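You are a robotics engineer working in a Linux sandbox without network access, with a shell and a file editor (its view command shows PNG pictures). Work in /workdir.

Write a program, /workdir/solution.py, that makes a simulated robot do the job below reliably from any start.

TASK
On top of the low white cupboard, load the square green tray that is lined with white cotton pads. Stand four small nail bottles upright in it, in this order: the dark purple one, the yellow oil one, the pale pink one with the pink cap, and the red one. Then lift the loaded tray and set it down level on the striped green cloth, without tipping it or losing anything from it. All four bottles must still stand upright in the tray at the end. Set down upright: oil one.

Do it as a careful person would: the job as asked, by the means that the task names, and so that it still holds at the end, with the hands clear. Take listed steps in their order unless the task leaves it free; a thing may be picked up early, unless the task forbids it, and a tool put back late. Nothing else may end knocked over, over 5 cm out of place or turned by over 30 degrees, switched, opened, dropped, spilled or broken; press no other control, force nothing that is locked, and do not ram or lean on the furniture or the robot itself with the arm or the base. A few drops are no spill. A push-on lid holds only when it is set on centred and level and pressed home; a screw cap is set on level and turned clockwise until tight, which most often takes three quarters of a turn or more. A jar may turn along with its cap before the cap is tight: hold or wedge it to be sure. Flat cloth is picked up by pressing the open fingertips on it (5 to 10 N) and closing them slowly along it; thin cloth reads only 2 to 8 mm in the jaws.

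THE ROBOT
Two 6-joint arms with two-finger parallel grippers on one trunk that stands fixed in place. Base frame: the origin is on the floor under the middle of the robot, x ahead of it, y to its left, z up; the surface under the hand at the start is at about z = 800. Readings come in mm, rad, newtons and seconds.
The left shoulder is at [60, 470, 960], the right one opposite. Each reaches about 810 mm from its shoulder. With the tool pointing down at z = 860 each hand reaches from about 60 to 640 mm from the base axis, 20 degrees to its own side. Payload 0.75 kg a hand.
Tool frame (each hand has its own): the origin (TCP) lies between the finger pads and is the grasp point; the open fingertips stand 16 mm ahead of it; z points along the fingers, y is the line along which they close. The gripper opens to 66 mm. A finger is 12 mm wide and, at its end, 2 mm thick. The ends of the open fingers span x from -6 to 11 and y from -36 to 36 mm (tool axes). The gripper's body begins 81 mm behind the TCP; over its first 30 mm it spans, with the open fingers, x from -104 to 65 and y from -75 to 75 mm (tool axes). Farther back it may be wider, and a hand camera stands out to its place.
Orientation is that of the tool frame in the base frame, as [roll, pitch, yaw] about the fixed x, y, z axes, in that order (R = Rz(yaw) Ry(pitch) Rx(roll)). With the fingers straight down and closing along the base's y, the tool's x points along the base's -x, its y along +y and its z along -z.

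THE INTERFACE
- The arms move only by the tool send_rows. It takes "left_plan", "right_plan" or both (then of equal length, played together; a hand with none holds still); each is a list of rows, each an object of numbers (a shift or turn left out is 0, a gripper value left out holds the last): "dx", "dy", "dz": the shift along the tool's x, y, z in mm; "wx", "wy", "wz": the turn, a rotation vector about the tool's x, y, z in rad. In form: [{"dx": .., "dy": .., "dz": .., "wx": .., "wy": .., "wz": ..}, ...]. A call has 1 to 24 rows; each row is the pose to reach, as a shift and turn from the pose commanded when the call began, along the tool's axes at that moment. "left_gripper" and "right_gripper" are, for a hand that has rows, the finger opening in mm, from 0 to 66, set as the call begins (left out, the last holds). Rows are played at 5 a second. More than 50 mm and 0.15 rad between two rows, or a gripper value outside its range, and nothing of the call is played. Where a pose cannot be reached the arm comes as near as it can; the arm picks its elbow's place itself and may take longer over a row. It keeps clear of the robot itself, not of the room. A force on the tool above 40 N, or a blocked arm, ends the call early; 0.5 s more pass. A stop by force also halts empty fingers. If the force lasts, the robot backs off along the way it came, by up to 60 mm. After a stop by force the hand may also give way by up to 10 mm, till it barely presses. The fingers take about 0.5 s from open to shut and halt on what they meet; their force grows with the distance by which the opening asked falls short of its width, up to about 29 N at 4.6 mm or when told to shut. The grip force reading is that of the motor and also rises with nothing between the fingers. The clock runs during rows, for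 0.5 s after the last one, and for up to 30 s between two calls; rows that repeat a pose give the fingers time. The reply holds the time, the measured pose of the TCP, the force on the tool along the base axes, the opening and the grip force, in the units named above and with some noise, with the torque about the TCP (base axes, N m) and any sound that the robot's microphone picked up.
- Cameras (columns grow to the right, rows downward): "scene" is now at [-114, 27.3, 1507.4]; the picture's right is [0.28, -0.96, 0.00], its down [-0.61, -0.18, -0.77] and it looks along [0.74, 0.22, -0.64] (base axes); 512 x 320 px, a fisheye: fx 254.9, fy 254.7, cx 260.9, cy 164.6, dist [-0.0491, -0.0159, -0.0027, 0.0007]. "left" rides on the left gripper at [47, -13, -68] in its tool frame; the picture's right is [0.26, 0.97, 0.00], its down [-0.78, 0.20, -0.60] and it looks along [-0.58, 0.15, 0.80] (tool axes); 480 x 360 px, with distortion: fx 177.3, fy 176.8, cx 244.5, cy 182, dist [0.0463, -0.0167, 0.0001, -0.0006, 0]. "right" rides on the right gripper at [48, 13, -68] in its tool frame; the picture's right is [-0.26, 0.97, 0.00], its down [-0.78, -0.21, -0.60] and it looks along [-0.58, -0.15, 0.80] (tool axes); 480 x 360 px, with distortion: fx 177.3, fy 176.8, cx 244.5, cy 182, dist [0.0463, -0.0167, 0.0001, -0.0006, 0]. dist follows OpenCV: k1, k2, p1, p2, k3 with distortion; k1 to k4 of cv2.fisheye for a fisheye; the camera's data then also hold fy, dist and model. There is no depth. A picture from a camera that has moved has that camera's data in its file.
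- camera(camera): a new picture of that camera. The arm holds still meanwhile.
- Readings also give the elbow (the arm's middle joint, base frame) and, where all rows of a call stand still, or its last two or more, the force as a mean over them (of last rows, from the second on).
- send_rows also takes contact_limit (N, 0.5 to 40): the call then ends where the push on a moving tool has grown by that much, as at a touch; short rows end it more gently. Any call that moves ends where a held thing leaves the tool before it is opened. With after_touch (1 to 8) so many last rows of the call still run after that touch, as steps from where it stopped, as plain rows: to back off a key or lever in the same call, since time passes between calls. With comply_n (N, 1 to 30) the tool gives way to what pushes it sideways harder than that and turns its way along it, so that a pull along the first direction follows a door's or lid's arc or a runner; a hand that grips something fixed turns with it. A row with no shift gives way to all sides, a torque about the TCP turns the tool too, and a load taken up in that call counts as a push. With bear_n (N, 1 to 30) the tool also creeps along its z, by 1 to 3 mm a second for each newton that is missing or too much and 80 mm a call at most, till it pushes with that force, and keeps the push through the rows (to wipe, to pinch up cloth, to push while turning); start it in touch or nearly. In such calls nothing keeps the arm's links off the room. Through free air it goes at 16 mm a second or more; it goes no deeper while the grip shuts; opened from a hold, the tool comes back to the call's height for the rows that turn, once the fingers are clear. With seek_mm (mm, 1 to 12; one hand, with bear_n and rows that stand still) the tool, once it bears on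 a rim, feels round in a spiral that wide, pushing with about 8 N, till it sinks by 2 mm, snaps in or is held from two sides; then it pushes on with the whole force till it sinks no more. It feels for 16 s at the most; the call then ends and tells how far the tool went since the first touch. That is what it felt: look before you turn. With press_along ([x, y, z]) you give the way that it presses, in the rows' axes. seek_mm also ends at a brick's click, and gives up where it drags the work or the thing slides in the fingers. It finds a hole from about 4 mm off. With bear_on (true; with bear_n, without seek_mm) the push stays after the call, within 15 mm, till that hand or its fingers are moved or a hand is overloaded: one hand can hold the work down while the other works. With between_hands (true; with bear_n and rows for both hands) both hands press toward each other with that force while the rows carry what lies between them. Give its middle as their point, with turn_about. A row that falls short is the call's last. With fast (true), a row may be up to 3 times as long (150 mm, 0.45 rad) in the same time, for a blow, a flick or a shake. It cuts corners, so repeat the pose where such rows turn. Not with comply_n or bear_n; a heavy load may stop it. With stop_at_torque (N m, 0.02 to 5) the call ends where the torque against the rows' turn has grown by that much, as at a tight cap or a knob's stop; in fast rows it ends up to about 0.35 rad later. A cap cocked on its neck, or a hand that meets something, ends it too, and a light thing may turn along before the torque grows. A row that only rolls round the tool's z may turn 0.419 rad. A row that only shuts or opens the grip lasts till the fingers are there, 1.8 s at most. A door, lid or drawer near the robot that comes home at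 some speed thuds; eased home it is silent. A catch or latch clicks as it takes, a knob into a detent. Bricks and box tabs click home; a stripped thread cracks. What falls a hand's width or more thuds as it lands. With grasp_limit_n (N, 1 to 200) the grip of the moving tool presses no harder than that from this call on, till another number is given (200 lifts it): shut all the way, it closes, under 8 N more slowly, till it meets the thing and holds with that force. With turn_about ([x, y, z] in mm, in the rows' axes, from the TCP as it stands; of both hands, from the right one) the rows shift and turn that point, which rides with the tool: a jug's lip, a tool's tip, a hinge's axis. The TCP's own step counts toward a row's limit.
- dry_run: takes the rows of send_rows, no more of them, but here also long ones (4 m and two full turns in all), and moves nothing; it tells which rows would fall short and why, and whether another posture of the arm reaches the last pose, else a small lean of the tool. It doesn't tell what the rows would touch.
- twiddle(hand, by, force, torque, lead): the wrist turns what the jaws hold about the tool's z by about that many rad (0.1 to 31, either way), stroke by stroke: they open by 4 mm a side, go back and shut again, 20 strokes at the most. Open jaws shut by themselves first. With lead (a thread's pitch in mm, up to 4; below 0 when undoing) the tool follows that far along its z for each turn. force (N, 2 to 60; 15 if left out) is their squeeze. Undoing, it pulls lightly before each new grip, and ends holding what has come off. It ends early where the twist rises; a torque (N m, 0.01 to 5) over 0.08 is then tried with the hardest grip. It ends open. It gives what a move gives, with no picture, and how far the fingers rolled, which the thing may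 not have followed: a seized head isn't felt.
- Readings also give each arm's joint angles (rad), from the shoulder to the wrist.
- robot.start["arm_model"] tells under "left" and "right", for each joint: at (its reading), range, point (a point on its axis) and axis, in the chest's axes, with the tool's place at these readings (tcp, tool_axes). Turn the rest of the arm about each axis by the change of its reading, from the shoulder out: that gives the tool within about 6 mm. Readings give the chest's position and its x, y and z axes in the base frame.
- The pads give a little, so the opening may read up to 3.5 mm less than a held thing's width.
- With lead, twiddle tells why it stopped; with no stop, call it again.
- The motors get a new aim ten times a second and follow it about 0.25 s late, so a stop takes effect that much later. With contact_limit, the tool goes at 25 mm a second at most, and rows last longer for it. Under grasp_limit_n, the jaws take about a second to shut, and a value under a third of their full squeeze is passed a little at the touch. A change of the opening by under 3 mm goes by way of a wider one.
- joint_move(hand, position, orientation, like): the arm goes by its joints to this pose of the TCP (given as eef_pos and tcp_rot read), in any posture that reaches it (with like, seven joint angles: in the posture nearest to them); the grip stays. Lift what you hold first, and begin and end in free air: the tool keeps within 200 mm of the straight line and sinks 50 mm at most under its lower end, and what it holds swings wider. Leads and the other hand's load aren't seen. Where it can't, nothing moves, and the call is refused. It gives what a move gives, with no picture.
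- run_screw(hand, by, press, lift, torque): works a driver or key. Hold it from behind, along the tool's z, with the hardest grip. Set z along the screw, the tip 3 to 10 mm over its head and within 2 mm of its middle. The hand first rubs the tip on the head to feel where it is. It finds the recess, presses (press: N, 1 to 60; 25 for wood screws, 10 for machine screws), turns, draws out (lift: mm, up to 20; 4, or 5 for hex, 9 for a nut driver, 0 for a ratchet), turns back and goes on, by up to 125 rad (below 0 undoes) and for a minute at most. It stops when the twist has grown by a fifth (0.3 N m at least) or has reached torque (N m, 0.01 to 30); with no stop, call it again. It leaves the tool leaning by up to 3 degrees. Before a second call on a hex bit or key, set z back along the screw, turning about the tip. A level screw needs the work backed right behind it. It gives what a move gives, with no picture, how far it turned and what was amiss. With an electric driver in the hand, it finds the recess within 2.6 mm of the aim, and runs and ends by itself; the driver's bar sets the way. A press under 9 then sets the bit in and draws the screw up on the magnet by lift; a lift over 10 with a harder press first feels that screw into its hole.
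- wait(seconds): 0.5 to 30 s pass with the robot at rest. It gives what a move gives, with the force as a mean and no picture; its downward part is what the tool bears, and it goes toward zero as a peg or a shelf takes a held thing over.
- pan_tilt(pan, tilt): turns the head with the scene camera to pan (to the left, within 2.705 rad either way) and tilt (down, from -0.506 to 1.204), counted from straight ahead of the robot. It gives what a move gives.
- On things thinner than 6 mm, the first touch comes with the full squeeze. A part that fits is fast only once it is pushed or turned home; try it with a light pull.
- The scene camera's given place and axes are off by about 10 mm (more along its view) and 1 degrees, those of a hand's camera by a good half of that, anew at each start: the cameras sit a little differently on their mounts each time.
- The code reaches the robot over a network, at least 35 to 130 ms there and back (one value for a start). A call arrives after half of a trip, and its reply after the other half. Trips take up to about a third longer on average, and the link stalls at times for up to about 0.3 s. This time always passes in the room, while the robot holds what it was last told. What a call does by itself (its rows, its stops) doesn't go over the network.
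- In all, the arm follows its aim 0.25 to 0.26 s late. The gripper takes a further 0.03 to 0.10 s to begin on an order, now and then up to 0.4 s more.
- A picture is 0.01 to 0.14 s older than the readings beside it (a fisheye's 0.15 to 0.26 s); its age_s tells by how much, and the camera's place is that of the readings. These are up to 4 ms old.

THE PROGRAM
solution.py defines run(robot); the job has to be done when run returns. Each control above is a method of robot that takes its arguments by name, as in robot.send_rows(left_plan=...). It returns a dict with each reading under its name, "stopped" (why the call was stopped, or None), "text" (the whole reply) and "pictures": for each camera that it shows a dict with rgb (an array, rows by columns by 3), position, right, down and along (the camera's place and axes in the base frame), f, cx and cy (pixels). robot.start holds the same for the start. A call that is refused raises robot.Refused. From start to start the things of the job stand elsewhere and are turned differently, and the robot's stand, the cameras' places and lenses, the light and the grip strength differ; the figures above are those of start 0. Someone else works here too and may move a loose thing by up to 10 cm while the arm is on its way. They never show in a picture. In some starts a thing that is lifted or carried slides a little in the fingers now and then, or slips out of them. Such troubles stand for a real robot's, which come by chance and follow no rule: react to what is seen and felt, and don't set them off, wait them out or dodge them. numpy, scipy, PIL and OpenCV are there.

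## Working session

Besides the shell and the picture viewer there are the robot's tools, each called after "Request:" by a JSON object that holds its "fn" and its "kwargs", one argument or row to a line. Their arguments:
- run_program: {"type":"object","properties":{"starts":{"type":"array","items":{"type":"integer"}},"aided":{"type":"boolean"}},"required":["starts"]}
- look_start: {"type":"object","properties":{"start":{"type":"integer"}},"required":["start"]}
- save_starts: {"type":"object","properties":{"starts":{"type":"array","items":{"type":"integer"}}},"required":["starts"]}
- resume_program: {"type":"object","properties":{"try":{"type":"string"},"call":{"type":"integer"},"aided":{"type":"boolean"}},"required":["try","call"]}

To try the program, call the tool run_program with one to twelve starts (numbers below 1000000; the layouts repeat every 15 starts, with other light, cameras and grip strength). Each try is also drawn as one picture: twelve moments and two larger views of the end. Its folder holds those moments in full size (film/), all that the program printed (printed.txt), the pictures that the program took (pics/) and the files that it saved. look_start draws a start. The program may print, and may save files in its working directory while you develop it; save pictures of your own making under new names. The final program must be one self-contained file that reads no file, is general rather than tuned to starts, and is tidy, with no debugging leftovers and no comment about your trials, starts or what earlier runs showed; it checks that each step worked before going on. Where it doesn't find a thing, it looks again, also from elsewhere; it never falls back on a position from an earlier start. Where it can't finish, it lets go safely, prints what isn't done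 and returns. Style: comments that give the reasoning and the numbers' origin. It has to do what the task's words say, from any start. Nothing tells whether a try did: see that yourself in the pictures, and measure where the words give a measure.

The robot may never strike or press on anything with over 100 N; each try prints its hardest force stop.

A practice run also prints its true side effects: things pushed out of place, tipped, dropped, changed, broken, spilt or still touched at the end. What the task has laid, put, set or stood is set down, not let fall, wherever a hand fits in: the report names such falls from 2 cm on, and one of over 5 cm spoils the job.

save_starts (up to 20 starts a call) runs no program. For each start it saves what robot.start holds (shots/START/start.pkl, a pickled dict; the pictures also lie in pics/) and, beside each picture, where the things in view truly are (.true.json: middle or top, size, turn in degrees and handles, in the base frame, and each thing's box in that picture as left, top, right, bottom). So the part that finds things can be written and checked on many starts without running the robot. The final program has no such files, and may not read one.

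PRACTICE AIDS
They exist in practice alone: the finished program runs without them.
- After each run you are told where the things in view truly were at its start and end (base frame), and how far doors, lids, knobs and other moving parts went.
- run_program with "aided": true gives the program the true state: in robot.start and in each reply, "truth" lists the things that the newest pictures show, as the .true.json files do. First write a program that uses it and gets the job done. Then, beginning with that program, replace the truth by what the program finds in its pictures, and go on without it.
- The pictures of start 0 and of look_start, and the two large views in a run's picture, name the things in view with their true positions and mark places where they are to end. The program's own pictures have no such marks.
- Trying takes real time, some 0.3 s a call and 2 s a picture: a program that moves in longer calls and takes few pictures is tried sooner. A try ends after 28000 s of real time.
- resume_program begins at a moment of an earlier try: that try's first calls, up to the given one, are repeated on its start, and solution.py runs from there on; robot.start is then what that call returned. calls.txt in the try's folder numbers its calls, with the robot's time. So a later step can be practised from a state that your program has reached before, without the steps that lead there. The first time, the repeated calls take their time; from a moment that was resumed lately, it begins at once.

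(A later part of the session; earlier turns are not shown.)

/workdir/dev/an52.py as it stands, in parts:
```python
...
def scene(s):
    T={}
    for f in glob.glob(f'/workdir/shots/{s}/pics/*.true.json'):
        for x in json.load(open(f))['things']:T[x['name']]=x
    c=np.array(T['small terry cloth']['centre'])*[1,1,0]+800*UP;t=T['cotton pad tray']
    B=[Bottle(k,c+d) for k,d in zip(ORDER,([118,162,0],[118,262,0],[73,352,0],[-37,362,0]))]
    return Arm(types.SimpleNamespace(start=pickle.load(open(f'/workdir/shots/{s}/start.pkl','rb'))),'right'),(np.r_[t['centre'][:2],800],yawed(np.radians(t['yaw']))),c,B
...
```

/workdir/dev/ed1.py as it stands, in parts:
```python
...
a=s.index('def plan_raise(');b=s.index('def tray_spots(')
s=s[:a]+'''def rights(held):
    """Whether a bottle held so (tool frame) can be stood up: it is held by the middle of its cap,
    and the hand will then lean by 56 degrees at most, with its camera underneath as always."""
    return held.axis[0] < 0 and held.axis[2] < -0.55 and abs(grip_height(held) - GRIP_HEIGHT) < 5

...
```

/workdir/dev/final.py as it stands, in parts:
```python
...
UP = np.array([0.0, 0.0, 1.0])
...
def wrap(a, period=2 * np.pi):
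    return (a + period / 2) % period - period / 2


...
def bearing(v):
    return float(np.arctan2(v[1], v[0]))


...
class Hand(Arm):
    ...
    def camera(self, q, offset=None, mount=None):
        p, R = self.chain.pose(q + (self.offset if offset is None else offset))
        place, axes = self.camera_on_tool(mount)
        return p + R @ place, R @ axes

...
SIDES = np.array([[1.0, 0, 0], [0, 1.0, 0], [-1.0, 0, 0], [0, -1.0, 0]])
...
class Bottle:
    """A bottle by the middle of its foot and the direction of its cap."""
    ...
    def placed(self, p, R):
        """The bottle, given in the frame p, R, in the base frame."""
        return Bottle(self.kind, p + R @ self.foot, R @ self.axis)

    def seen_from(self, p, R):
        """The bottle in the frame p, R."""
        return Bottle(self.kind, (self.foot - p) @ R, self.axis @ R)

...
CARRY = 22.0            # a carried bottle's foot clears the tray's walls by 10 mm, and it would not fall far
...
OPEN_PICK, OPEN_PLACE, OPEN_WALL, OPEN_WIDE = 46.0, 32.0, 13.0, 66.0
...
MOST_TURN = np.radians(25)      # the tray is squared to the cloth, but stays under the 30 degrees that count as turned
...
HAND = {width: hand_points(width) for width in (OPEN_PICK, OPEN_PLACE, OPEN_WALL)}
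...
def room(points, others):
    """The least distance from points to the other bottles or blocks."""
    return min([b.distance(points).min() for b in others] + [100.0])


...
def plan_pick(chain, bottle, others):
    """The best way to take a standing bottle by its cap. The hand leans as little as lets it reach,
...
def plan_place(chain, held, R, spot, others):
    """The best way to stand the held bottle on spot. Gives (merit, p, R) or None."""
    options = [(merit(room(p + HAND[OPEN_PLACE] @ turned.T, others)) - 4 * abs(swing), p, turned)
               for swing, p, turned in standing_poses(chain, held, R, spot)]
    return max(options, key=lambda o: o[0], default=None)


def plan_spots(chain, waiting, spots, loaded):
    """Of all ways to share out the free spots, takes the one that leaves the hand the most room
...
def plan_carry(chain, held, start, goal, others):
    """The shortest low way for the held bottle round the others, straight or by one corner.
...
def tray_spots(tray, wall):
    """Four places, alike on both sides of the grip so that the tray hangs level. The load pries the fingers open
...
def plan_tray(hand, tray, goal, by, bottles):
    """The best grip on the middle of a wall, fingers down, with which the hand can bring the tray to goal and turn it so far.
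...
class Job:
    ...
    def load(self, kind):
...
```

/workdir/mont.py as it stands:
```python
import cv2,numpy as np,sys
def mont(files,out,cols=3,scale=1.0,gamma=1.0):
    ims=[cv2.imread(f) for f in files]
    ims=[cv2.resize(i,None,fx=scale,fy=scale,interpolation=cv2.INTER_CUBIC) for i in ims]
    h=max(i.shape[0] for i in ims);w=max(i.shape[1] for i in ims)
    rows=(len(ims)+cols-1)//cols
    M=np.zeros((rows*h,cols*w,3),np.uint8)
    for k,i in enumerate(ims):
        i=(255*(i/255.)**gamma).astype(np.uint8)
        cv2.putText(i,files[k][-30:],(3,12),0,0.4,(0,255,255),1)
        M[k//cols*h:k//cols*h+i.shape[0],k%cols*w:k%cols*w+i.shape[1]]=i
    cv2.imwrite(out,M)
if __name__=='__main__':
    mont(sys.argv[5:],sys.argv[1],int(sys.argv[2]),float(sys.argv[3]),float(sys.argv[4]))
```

View /tmp/a.png

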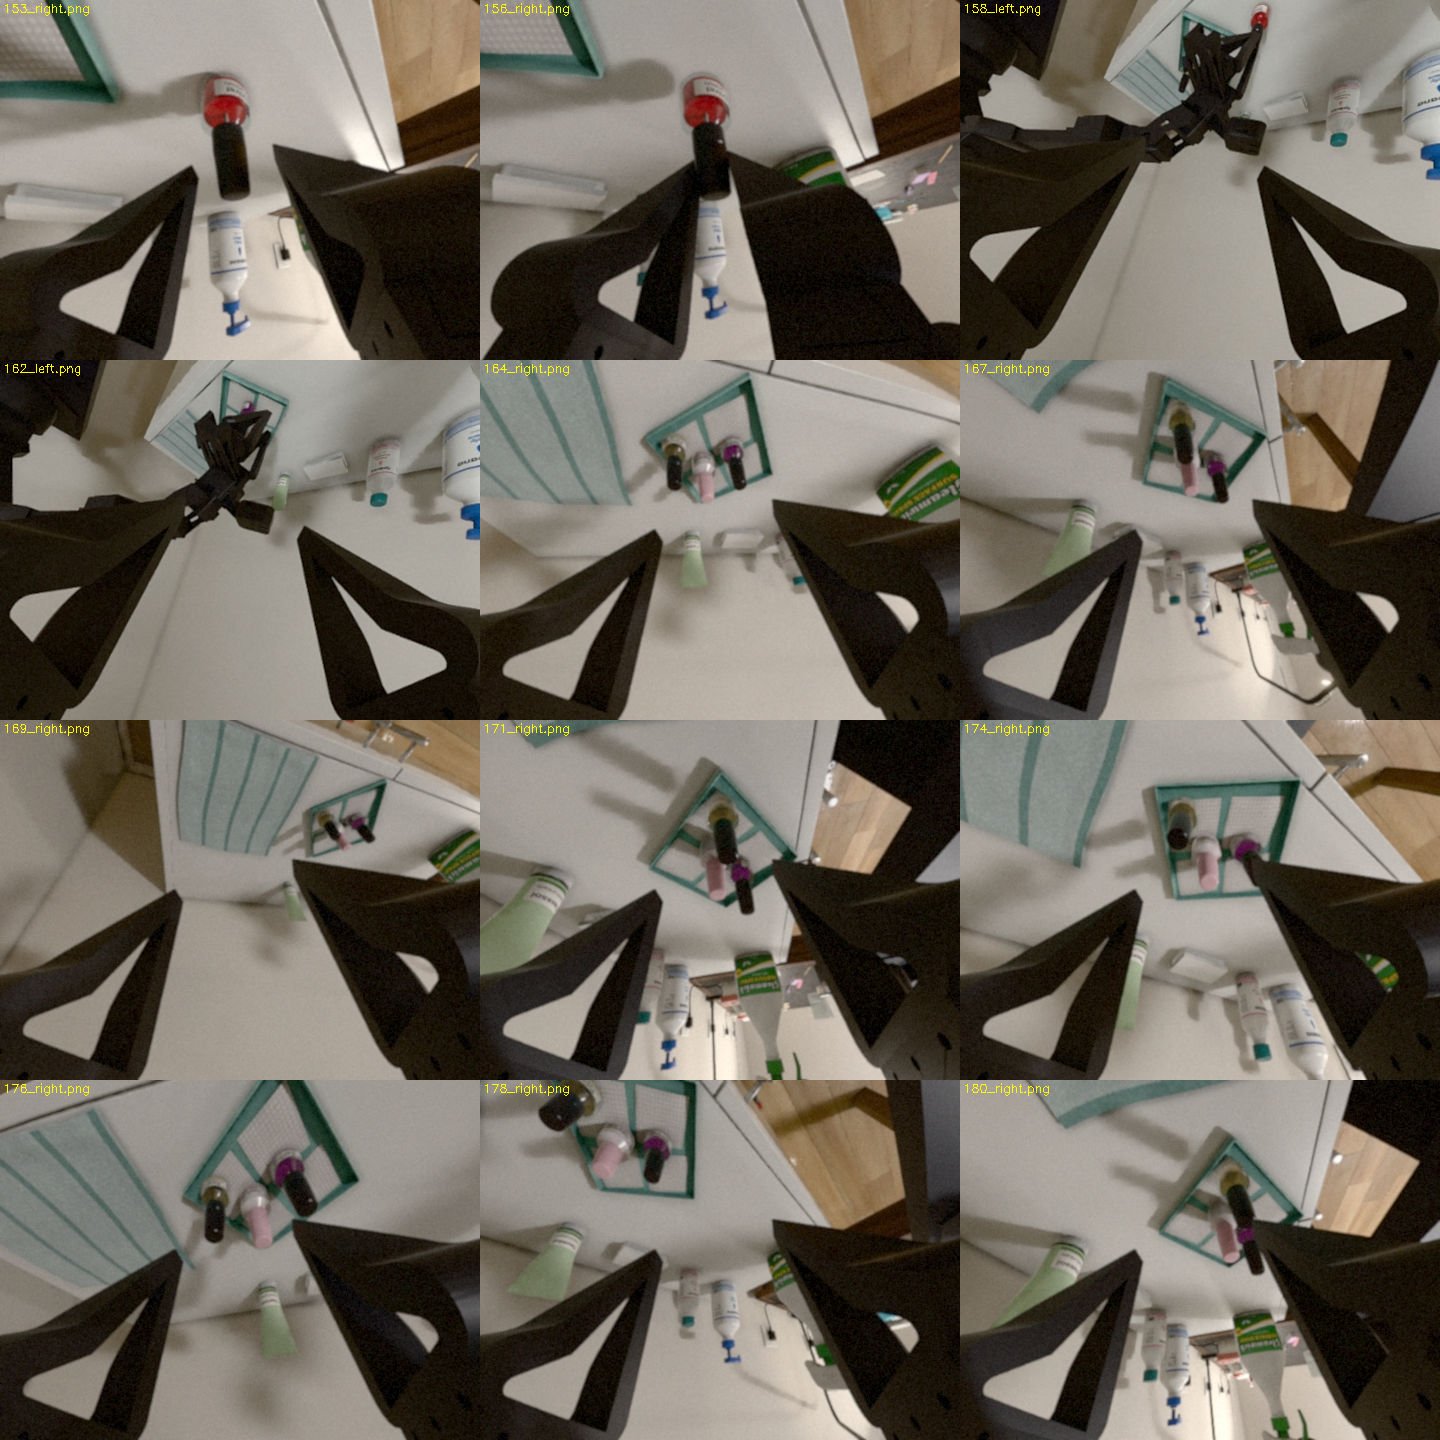

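View /tmp/b.png

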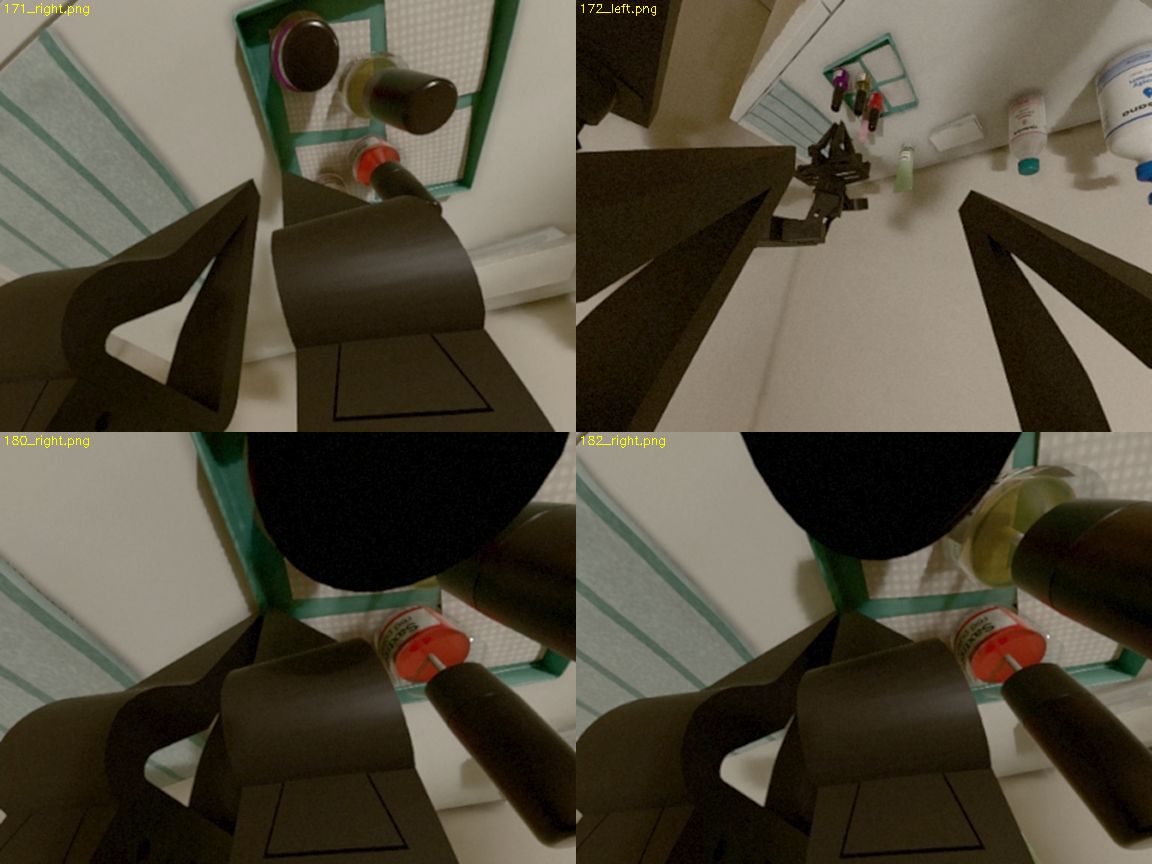

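```bash
cd /workdir/runs/043_start18018; ls film; ls; python3 - <<'E'
import cv2,numpy as np,glob
fs=sorted(glob.glob('film/*.png'))
ims=[cv2.imread(f) for f in fs];print([i.shape for i in ims])
sel=[ims[k] for k in (6,7,8,11)]
h,w=sel[0].shape[:2]
out=[cv2.resize((255*(i[int(h*.42):int(h*.95),int(w*.22):int(w*.85)]/255.)**.7).astype(np.uint8),None,fx=2,fy=2,interpolation=cv2.INTER_CUBIC) for i in sel]
cv2.imwrite('/tmp/a.png',np.vstack([np.hstack(out[:2]),np.hstack(out[2:])]))
E
```

```text
00_0s.png
01_25s.png
02_52s.png
03_80s.png
04_129s.png
05_163s.png
06_213s.png
07_267s.png
08_331s.png
09_418s.png
10_522s.png
11_626s.png
calls.txt
film
film.png
pics
printed.txt
solution.py
[(400, 640, 3), (400, 640, 3), (400, 640, 3), (400, 640, 3), (400, 640, 3), (400, 640, 3), (400, 640, 3), (400, 640, 3), (400, 640, 3), (400, 640, 3), (400, 640, 3), (400, 640, 3)]
```

View /tmp/a.png

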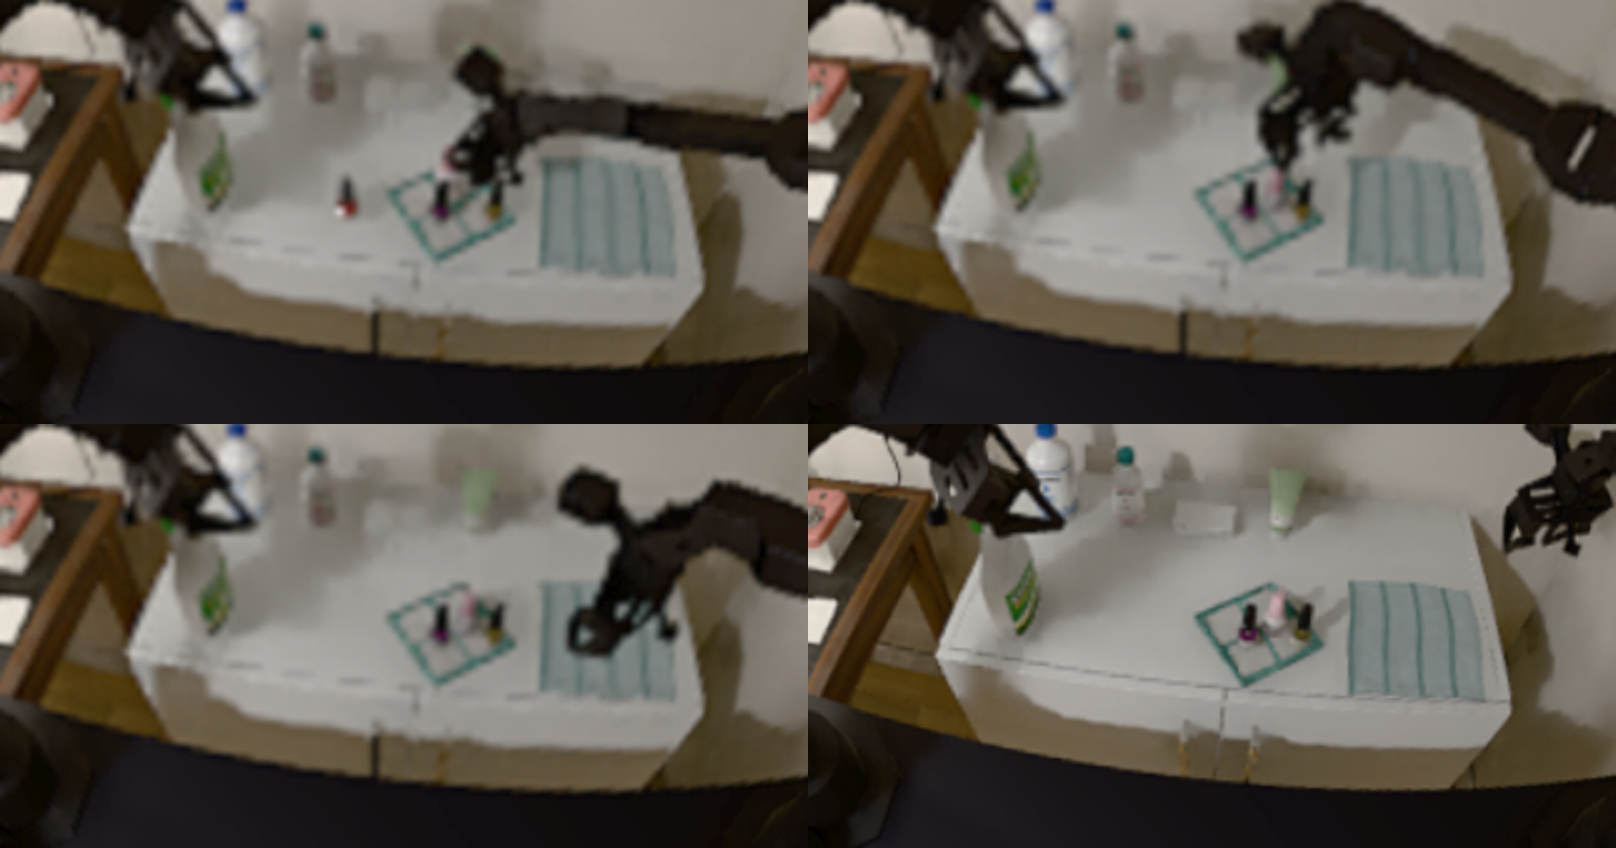

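```bash
cd /workdir/runs/043_start18018/pics; python3 /workdir/mont.py /tmp/a.png 3 1.1 0.7 162_left.png 212_left.png 189_right.png 191_right.png 193_right.png 196_right.png 198_right.png 200_right.png 203_right.png; cat 156_right.json | head -c 700; sed -n 128,136p ../calls.txt
```

```text
{"position": [343.8, 49.0, 920.9], "right": [-0.7064, 0.6957, 0.1307], "down": [0.3946, 0.2337, 0.8886], "along": [0.5876, 0.6792, -0.4396], "f": 177.3, "cx": 244.5, "cy": 182.0, "fy": 176.8, "dist": [0.0463, -0.0167, 0.0001, -0.0006, 0], "model": "radial", "age_s": 0.039}128 233.8 s send_rows
129 236.4 s send_rows
130 236.5 s camera
131 236.7 s camera
132 239.7 s send_rows
133 241.5 s send_rows
134 243.9 s send_rows
135 244.1 s camera
136 247.3 s send_rows
```

View /tmp/a.png

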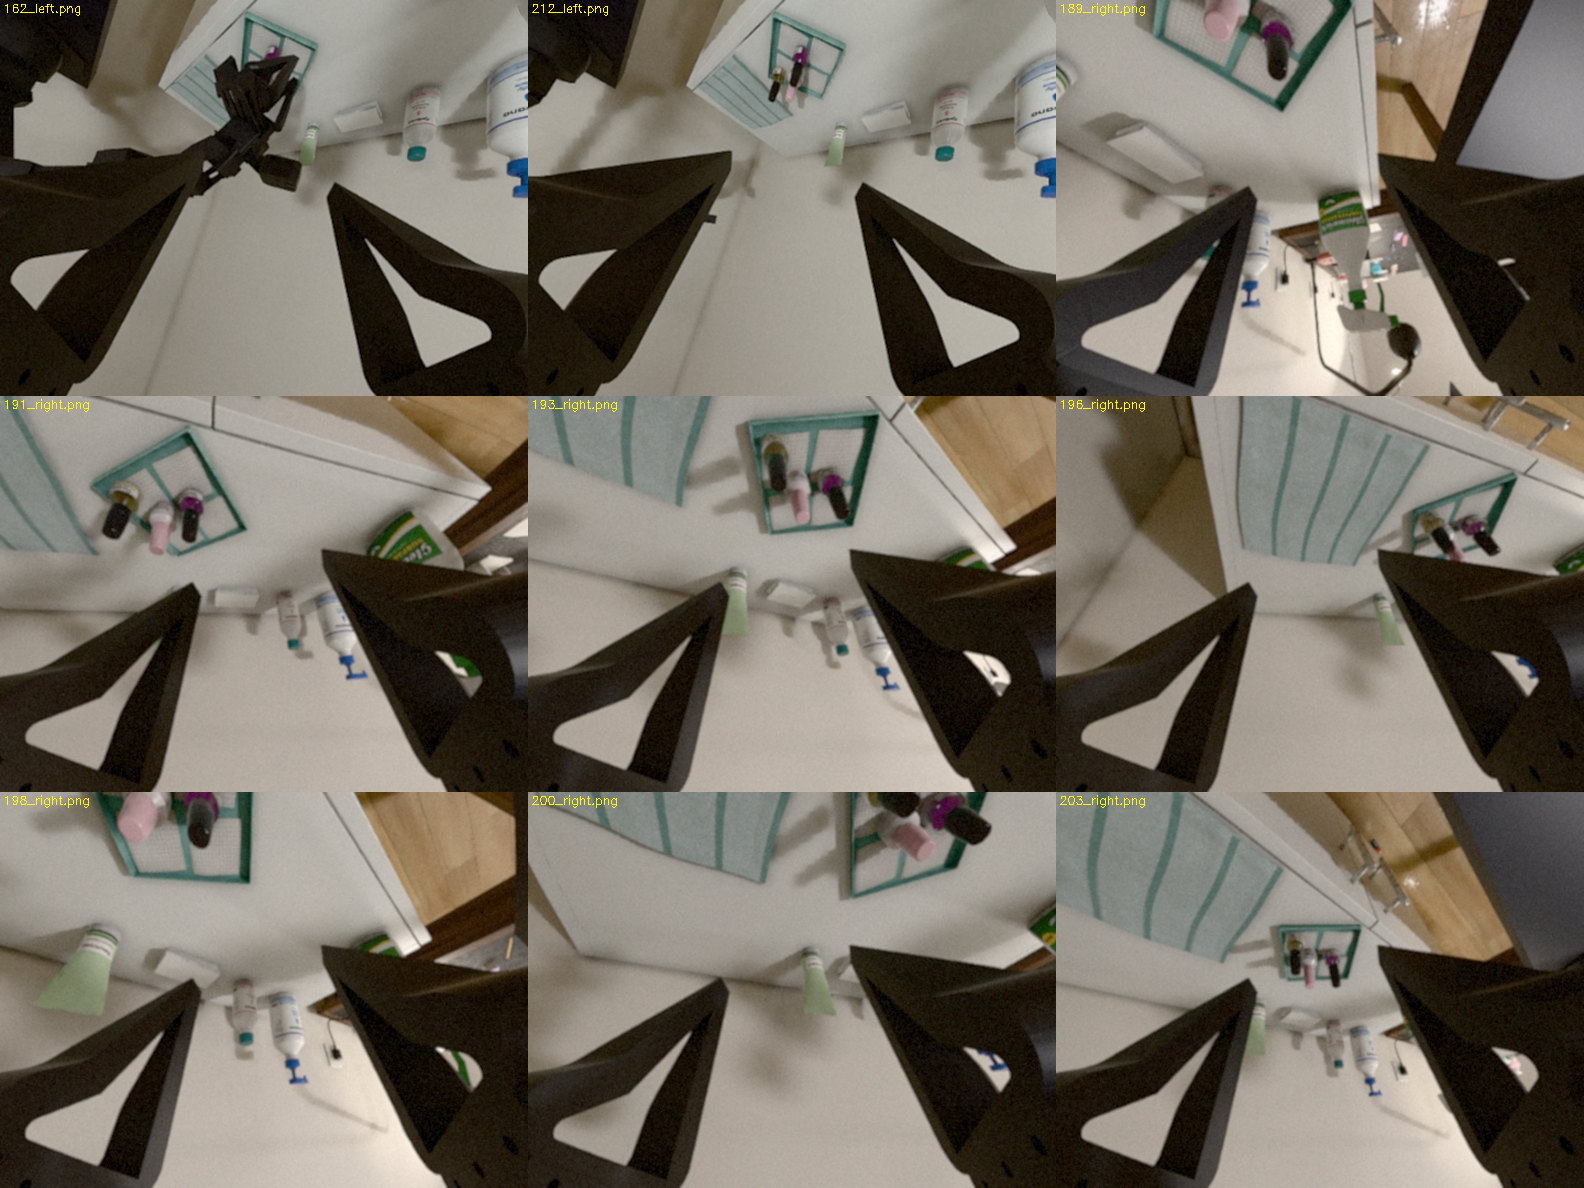

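```bash
cd /workdir; cat > dev/exp5.py <<'E'
import numpy as np
from scipy.spatial.transform import Rotation as Ro
def show(robot,name,tag):
    for cam in('scene','right','left'):
        r=robot.camera(camera=cam)
        for t in r.get('truth',[]):
            if t.get('name')==name:print(tag,cam,t.get('centre'),'tilt',t.get('tilt'));return
    print(tag,'not in view')
def go(robot,name,way,limit=None,step=10,legs=3):
    R=Ro.from_euler('xyz',robot.start['right_tcp_rot']).as_matrix() if 'right_tcp_rot' in robot.start else None
    r=robot.wait(seconds=0.5);R=Ro.from_euler('xyz',r['right_tcp_rot']).as_matrix()
    if limit:r=robot.send_rows(right_plan=[{'dx':0}]*3,right_gripper=0,grasp_limit_n=limit)
    print('w',r['right_grip_width'],r['right_finger_force'],r['right_eef_pos'])
    d=R.T@np.array(way,float);n=int(np.ceil(np.linalg.norm(d)/step*np.pi/2));ts=list((1-np.cos(np.pi*np.arange(1,n+1)/n))/2)+[1,1,1]
    for k in range(legs):
        r=robot.send_rows(right_plan=[dict(dx=d[0]*t,dy=d[1]*t,dz=d[2]*t) for t in ts])
        print(k,r['stopped'],r['right_grip_width'],r['right_finger_force'],r['right_eef_pos'],r['text'][-200:].replace('\n',' ') if r['stopped'] else '')
        if r['stopped']:break
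    show(robot,name,'at once')
    robot.wait(seconds=3);show(robot,name,'3 s')
E
python3 - <<'E'
import pickle
s,log=pickle.load(open('/workdir/runs/042_start26/log.pkl','rb'))
print([r for n,a,r in log if r.get('truth')][0]['truth'][0])
E
cat > solution.py <<'E'
import sys; sys.path.insert(0,'/workdir/dev')
from exp5 import *
def run(robot): go(robot,'red polish bottle',[-8,-32,0])
E
```

```text
{'name': 'plum polish bottle', 'centre': [396.0, -116.0, 859.0], 'size': [30.0, 30.0, 46.0], 'yaw': -89.0, 'tilt': 0, 'foot_top_z': [836.0, 882.0]}
```

Request:
{"fn": "resume_program", "kwargs": {
  "try": "043_start18018",
  "call": 131,
  "aided": true
}}

```text
start 18018: the program ran to its end; ended at 249 s after 7 calls; force stops 0; side effects: red polish/cap is still touched; picture: runs/044_start18018/film.png
truly, at the start (base frame, mm): plum polish bottle middle [545.0, -90.0, 823.0], turned -90.0 degrees; pad tray top [415.0, -26.0, 804.0], turned -54.0 degrees; cuticle oil bottle middle [545.0, 10.0, 823.0], turned -90.0 degrees; pink gel bottle middle [500.0, 100.0, 823.0], turned -90.0 degrees; red polish bottle middle [390.0, 110.0, 823.0], turned -90.0 degrees; cotton pad tray middle [415.0, -26.0, 806.0], turned -54.0 degrees; small terry cloth middle [427.0, -252.0, 803.0], its own corners [[328.0, -148.0, 803.0], [322.0, -346.0, 803.0], [521.0, -352.0, 803.0], [527.0, -155.0, 803.0]], 100% lying open; red polish brush middle [390.0, 110.0, 841.0], turned -90.0 degrees; spray bottle trigger middle [363.0, 310.0, 1025.0], turned to -0.0 degrees (shut 0.0, open 20.0); pink gel brush middle [500.0, 100.0, 841.0], turned -90.0 degrees; spray bottle middle [400.0, 310.0, 935.0], turned 0.0 degrees; cotton pad middle [427.0, 16.0, 802.0],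 its own corners [[389.0, 22.0, 802.0], [421.0, -17.0, 802.0], [465.0, 10.0, 802.0], [433.0, 49.0, 802.0]], 100% lying open; cotton pad middle [379.0, -20.0, 802.0], its own corners [[342.0, -10.0, 802.0], [369.0, -51.0, 802.0], [415.0, -30.0, 802.0], [387.0, 12.0, 802.0]], 100% lying open; cuticle oil brush middle [545.0, 10.0, 841.0], turned -90.0 degrees; cotton pad middle [414.0, -68.0, 802.0], its own corners [[376.0, -60.0, 802.0], [406.0, -100.0, 802.0], [451.0, -76.0, 802.0], [421.0, -36.0, 802.0]], 100% lying open; cotton pad middle [462.0, -32.0, 802.0], its own corners [[424.0, -28.0, 802.0], [458.0, -65.0, 802.0], [500.0, -37.0, 802.0], [466.0, 0.0, 802.0]], 100% lying open
truly, at the end (base frame, mm): plum polish bottle middle [404.0, -28.0, 825.0], turned -72.0 degrees; pad tray top [422.0, -44.0, 804.0], turned -51.0 degrees; cuticle oil bottle middle [415.0, -99.0, 825.0], turned -85.0 degrees; pink gel bottle middle [430.0, -61.0, 825.0], turned -76.0 degrees; red polish bottle middle [364.0, 11.0, 828.0], turned -94.0 degrees; cotton pad tray middle [422.0, -44.0, 806.0], turned -51.0 degrees; small terry cloth middle [427.0, -252.0, 803.0], its own corners [[328.0, -148.0, 803.0], [322.0, -346.0, 803.0], [521.0, -352.0, 803.0], [527.0, -155.0, 803.0]], 100% lying open; red polish brush middle [364.0, 11.0, 845.0], turned -94.0 degrees; plum polish brush middle [404.0, -27.0, 843.0], turned -72.0 degrees; cotton pad middle [383.0, -37.0, 802.0], its own corners [[346.0, -29.0, 802.0], [376.0, -69.0, 802.0], [421.0, -46.0, 802.0], [391.0, -5.0, 802.0]], 100% lying open; pink gel brush middle [430.0, -61.0, 843.0], turned -76.0 degrees; cotton pad middle [431.0, 0.0, 802.0], its own corners [[392.0, 5.0, 802.0], [427.0, -33.0, 802.0], [469.0, -4.0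, 802.0], [434.0, 33.0, 802.0]], 100% lying open; cuticle oil brush middle [415.0, -99.0, 843.0], turned -85.0 degrees; cotton pad middle [421.0, -84.0, 802.0], its own corners [[383.0, -77.0, 802.0], [415.0, -116.0, 802.0], [458.0, -90.0, 802.0], [426.0, -51.0, 802.0]], 100% lying open; cotton pad middle [468.0, -46.0, 802.0], its own corners [[429.0, -43.0, 802.0], [465.0, -79.0, 802.0], [506.0, -48.0, 802.0], [470.0, -13.0, 802.0]], 100% lying open; hand cream tube middle [620.0, -50.0, 865.0], turned 90.0 degrees
truly, parts that move: spray bottle trigger turns from 0 (shut) to 20 (open) degrees: -0 at the start, -0 to -0 on the way, -0 at the end; body lotion pump bottle pump slides from 0 (shut) to 13 (open) mm: -0 at the start, -0 to -0 on the way, -0 at the end
w 17.2 33.0 [392.9, 105.5, 885.0]
0 None 15.8 32.9 [383.0, 73.2, 872.2] 
1 None 15.8 33.0 [375.0, 40.5, 873.6] 
2 None 15.8 33.0 [367.1, 9.1, 876.1] 
at once scene [363.0, 12.0, 827.0] tilt 1
3 s scene [364.0, 11.0, 828.0] tilt 1
```

```bash
cd /workdir/dev; cp -r . /tmp/dev_043 2>/dev/null; mkdir -p v043; cp p[1-6]_*.py v043/; cat an52.py; cat off.py
```

```text
"""planned clearances of tray layouts over the 15 layouts"""
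from p6_job import *
import p5_plan,pickle,json,glob,types,sys
from multiprocessing import Pool
np.set_printoptions(precision=1,suppress=True,linewidth=200)
def scene(s):
    T={}
    for f in glob.glob(f'/workdir/shots/{s}/pics/*.true.json'):
        for x in json.load(open(f))['things']:T[x['name']]=x
    c=np.array(T['small terry cloth']['centre'])*[1,1,0]+800*UP;t=T['cotton pad tray']
    B=[Bottle(k,c+d) for k,d in zip(ORDER,([118,162,0],[118,262,0],[73,352,0],[-37,362,0]))]
    return Arm(types.SimpleNamespace(start=pickle.load(open(f'/workdir/shots/{s}/start.pkl','rb'))),'right'),(np.r_[t['centre'][:2],800],yawed(np.radians(t['yaw']))),c,B
def one(a):
    s,lay=a
    def ts(tray,wall,*_):
        out,along=SIDES[wall],np.cross(UP,SIDES[wall])
        return [tray[0]+tray[1]@((WALL-v)*out+k*u*along+TRAY_FLOOR*UP) for v,u in lay for k in(1,-1)]
    p5_plan.tray_spots=ts
    hand,tray,c,B=scene(s);yaw=bearing(tray[1][:,0]);by=np.clip(wrap(np.radians(-2)-yaw,np.pi/2),-MOST_TURN,MOST_TURN)
    wall,p,R=plan_tray(hand,tray,c,by,[]);spots=ts(tray,wall);wr=room(p+HAND[OPEN_WALL]@R.T,[Bottle('',x) for x in spots])
    shift=(p+R@FINGER_END-tray[0])@np.cross(UP,tray[1]@SIDES[wall]);placed=[];out=[];hop=0
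    for k,b in enumerate(B):
        spot=plan_spots(hand.chain,B[k:],spots,placed);spots=[x for x in spots if x is not spot];others=placed+B[k+1:]
        _,p,R=plan_pick(hand.chain,b,others);held=b.seen_from(p,R);_,p1,R1=plan_place(hand.chain,held,R,spot,others)
        out.append(room(p1+HAND[OPEN_PLACE]@R1.T,others))
        hop+=plan_carry(hand.chain,held,(p+CARRY*UP,R),(p1+20*UP,R1),others) is None
        placed.append(Bottle(b.kind,spot))
    return wr,shift,min(out),hop
if __name__=='__main__':
  for lay in eval(sys.argv[1]):
    with Pool() as P:r=np.array(P.map(one,[(s,lay) for s in range(15)]))
    print(lay,'moment',2*(lay[0][0]+lay[1][0]));print('  wall ',r[:,0]);print('  shift',r[:,1]);print('  place',r[:,2],'hops',r[:,3].sum(),flush=True)
"""offline helpers: a Job at a snapshot, views from a log"""
from p6_job import *
import pickle,tracer,sys,types,functools
from replay import show
np.set_printoptions(precision=2,suppress=True,linewidth=200)
@functools.cache
def log(run): return pickle.load(open(f'/workdir/runs/{run}/log.pkl','rb'))
def job_at(run,call):
    r=types.SimpleNamespace(start=log(run)[0]);j=Job(r);tracer.restore(j,r,f'/workdir/runs/{run}/snaps.pkl',call);return j
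def snaps(run): return sorted(pickle.load(open(f'/workdir/runs/{run}/snaps.pkl','rb')))
def vw(j,run,c):
    L=log(run)[1];last=log(run)[0]
    for n,a,r in L[:c]:
        if 'right_eef_pos' in r:last=r
    j.hand.take(last);j.watcher.take(last);n,a,r=L[c-1];h=j.hand if a['camera']=='right' else j.watcher
    v=View(r['pictures'][h.side],h);v.call=c;return v
def cams(run,a,b): return [i+1 for i,(n,_,_) in enumerate(log(run)[1]) if n=='camera' and a<=i+1<=b]
def truth(run,c,after=0):
    T={}
    for n,a,r in log(run)[1][after:c]:
        t=r.get('truth')
        for x in (t['things'] if isinstance(t,dict) else t or []):T[x['name']]=x
    out={}
    for k in ORDER:
        b,c_=T.get(tracer.N[k]),T.get(tracer.N[k].replace('bottle','brush'))
        if b and c_:
            ax=unit(np.array(c_['centre'])-b['centre']);out[k]=Bottle(k,np.array(b['centre'])-23*ax,ax)
    return out
COL=dict(purple=(255,0,255),oil=(0,255,255),pink=(255,200,0),red=(0,0,255))
def drawb(v,b,im,s=1,c=None):
    for u in v.pixels(b.outline(v.place)[0]):cv2.circle(im,tuple(int(x) for x in (u+.5)*s),1,c or COL[b.kind],-1)
def sheet(ims,cols,path='/workdir/view/a.png'):
    ims=ims+[ims[0]*0]*(-len(ims)%cols)
    cv2.imwrite(path,np.vstack([np.hstack(ims[k:k+cols]) for k in range(0,len(ims),cols)]))
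def pic(v,bs=(),g=.6):
    im=np.ascontiguousarray(show(v,g))
    for b in bs:drawb(v,b,im)
    cv2.putText(im,str(getattr(v,'call','')),(3,14),0,.5,(0,255,255),1);return im
```

```bash
cd /workdir/dev; nproc; cat > an55.py <<'E'
"""planned clearances for grip heights over the 15 layouts"""
from an52 import *
import p6_job
def one(a):
    s,h=a
    p5_plan.GRIP_HEIGHT=h
    hand,tray,c,B=scene(s);yaw=bearing(tray[1][:,0]);by=np.clip(wrap(np.radians(-2)-yaw,np.pi/2),-MOST_TURN,MOST_TURN)
    wall,p,R=plan_tray(hand,tray,c,by,[]);spots=tray_spots(tray,wall);placed=[];out=[];pk=[];hop=0;ln=[]
    inside=(R[:,1]@(tray[1]@SIDES[wall]))<0
    for k,b in enumerate(B):
        spot=plan_spots(hand.chain,B[k:],spots,placed);spots=[x for x in spots if x is not spot];others=placed+B[k+1:]
        _,p,R=plan_pick(hand.chain,b,others);held=b.seen_from(p,R);_,p1,R1=plan_place(hand.chain,held,R,spot,others)
        out.append(room(p1+HAND[OPEN_PLACE]@R1.T,others));pk.append(room(p+HAND[OPEN_PICK]@R.T,others));ln.append(np.degrees(np.arccos(-R[2,2])))
        hop+=plan_carry(hand.chain,held,(p+CARRY*UP,R),(p1+20*UP,R1),others) is None
        placed.append(Bottle(b.kind,spot))
    return min(pk),min(out),hop,max(ln),inside
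if __name__=='__main__':
  for h in eval(sys.argv[1]):
    with Pool() as P:r=np.array(P.map(one,[(s,h) for s in range(15)]),float)
    print(h,'hops',r[:,2].sum());print('  pick ',r[:,0]);print('  place',r[:,1]);print('  lean ',r[:,3],'\n  camera inside',r[:,4],flush=True)
E
time python3 an55.py "[60,55,52,49]"
```

```text
2
60 hops 0.0
  pick  [33.4 17.9 27.8 33.4 40.1 20.1 29.9 30.2 31.8 44.7 26.7 33.4 25.9 37.8 48.1]
  place [10.2 10.7 10.4  9.5 12.3 12.4 12.9 12.2 11.2 11.9 10.3 10.2 12.5 11.6 12.1]
  lean  [46. 46. 46. 46. 36. 46. 46. 44. 46. 24. 46. 46. 36. 36. 18.] 
  camera inside [0. 1. 0. 0. 0. 1. 1. 0. 1. 0. 0. 0. 0. 0. 0.]
55 hops 0.0
  pick  [30.7 13.  24.2 28.8 38.4 15.9 25.7 24.7 28.  42.2 26.4 28.8 21.7 36.6 45.3]
  place [10.5  9.4  8.7  9.3 11.4 10.5 12.   8.6 11.1 10.9  9.8 10.  11.1 10.5 15.8]
  lean  [44. 46. 44. 46. 36. 46. 44. 44. 46. 24. 46. 46. 36. 36. 18.] 
  camera inside [0. 1. 0. 0. 0. 1. 1. 0. 1. 0. 0. 0. 0. 0. 0.]
52 hops 0.0
  pick  [27.9 16.7 14.  27.9 37.2 13.1 23.4 24.5 25.8 40.9 27.2 27.9 19.4 34.2 43.8]
  place [10.5  9.4 14.1  9.4 10.   9.6 11.3  8.6 11.1 10.9  9.8 10.  10.2 10.5 14.8]
  lean  [44. 44. 46. 44. 36. 44. 44. 44. 44. 24. 44. 44. 36. 36. 18.] 
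  camera inside [0. 1. 0. 0. 0. 1. 1. 0. 1. 0. 0. 0. 0. 0. 0.]
49 hops 0.0
  pick  [25.2 15.1 14.  25.2 34.4 19.9 21.2 22.7 23.9 39.8 25.2 25.2 17.4 32.  42.5]
  place [10.5  8.8 13.9  9.4  9.8  8.9 10.7  8.6 10.5 10.9  9.8  9.3  9.9  9.7 13.6]
  lean  [44. 44. 46. 44. 36. 44. 44. 44. 44. 24. 44. 44. 36. 36. 18.] 
  camera inside [0. 1. 0. 0. 0. 1. 1. 0. 1. 0. 0. 0. 0. 0. 0.]
real	0m25.616s
user	0m48.429s
sys	0m0.308s
```

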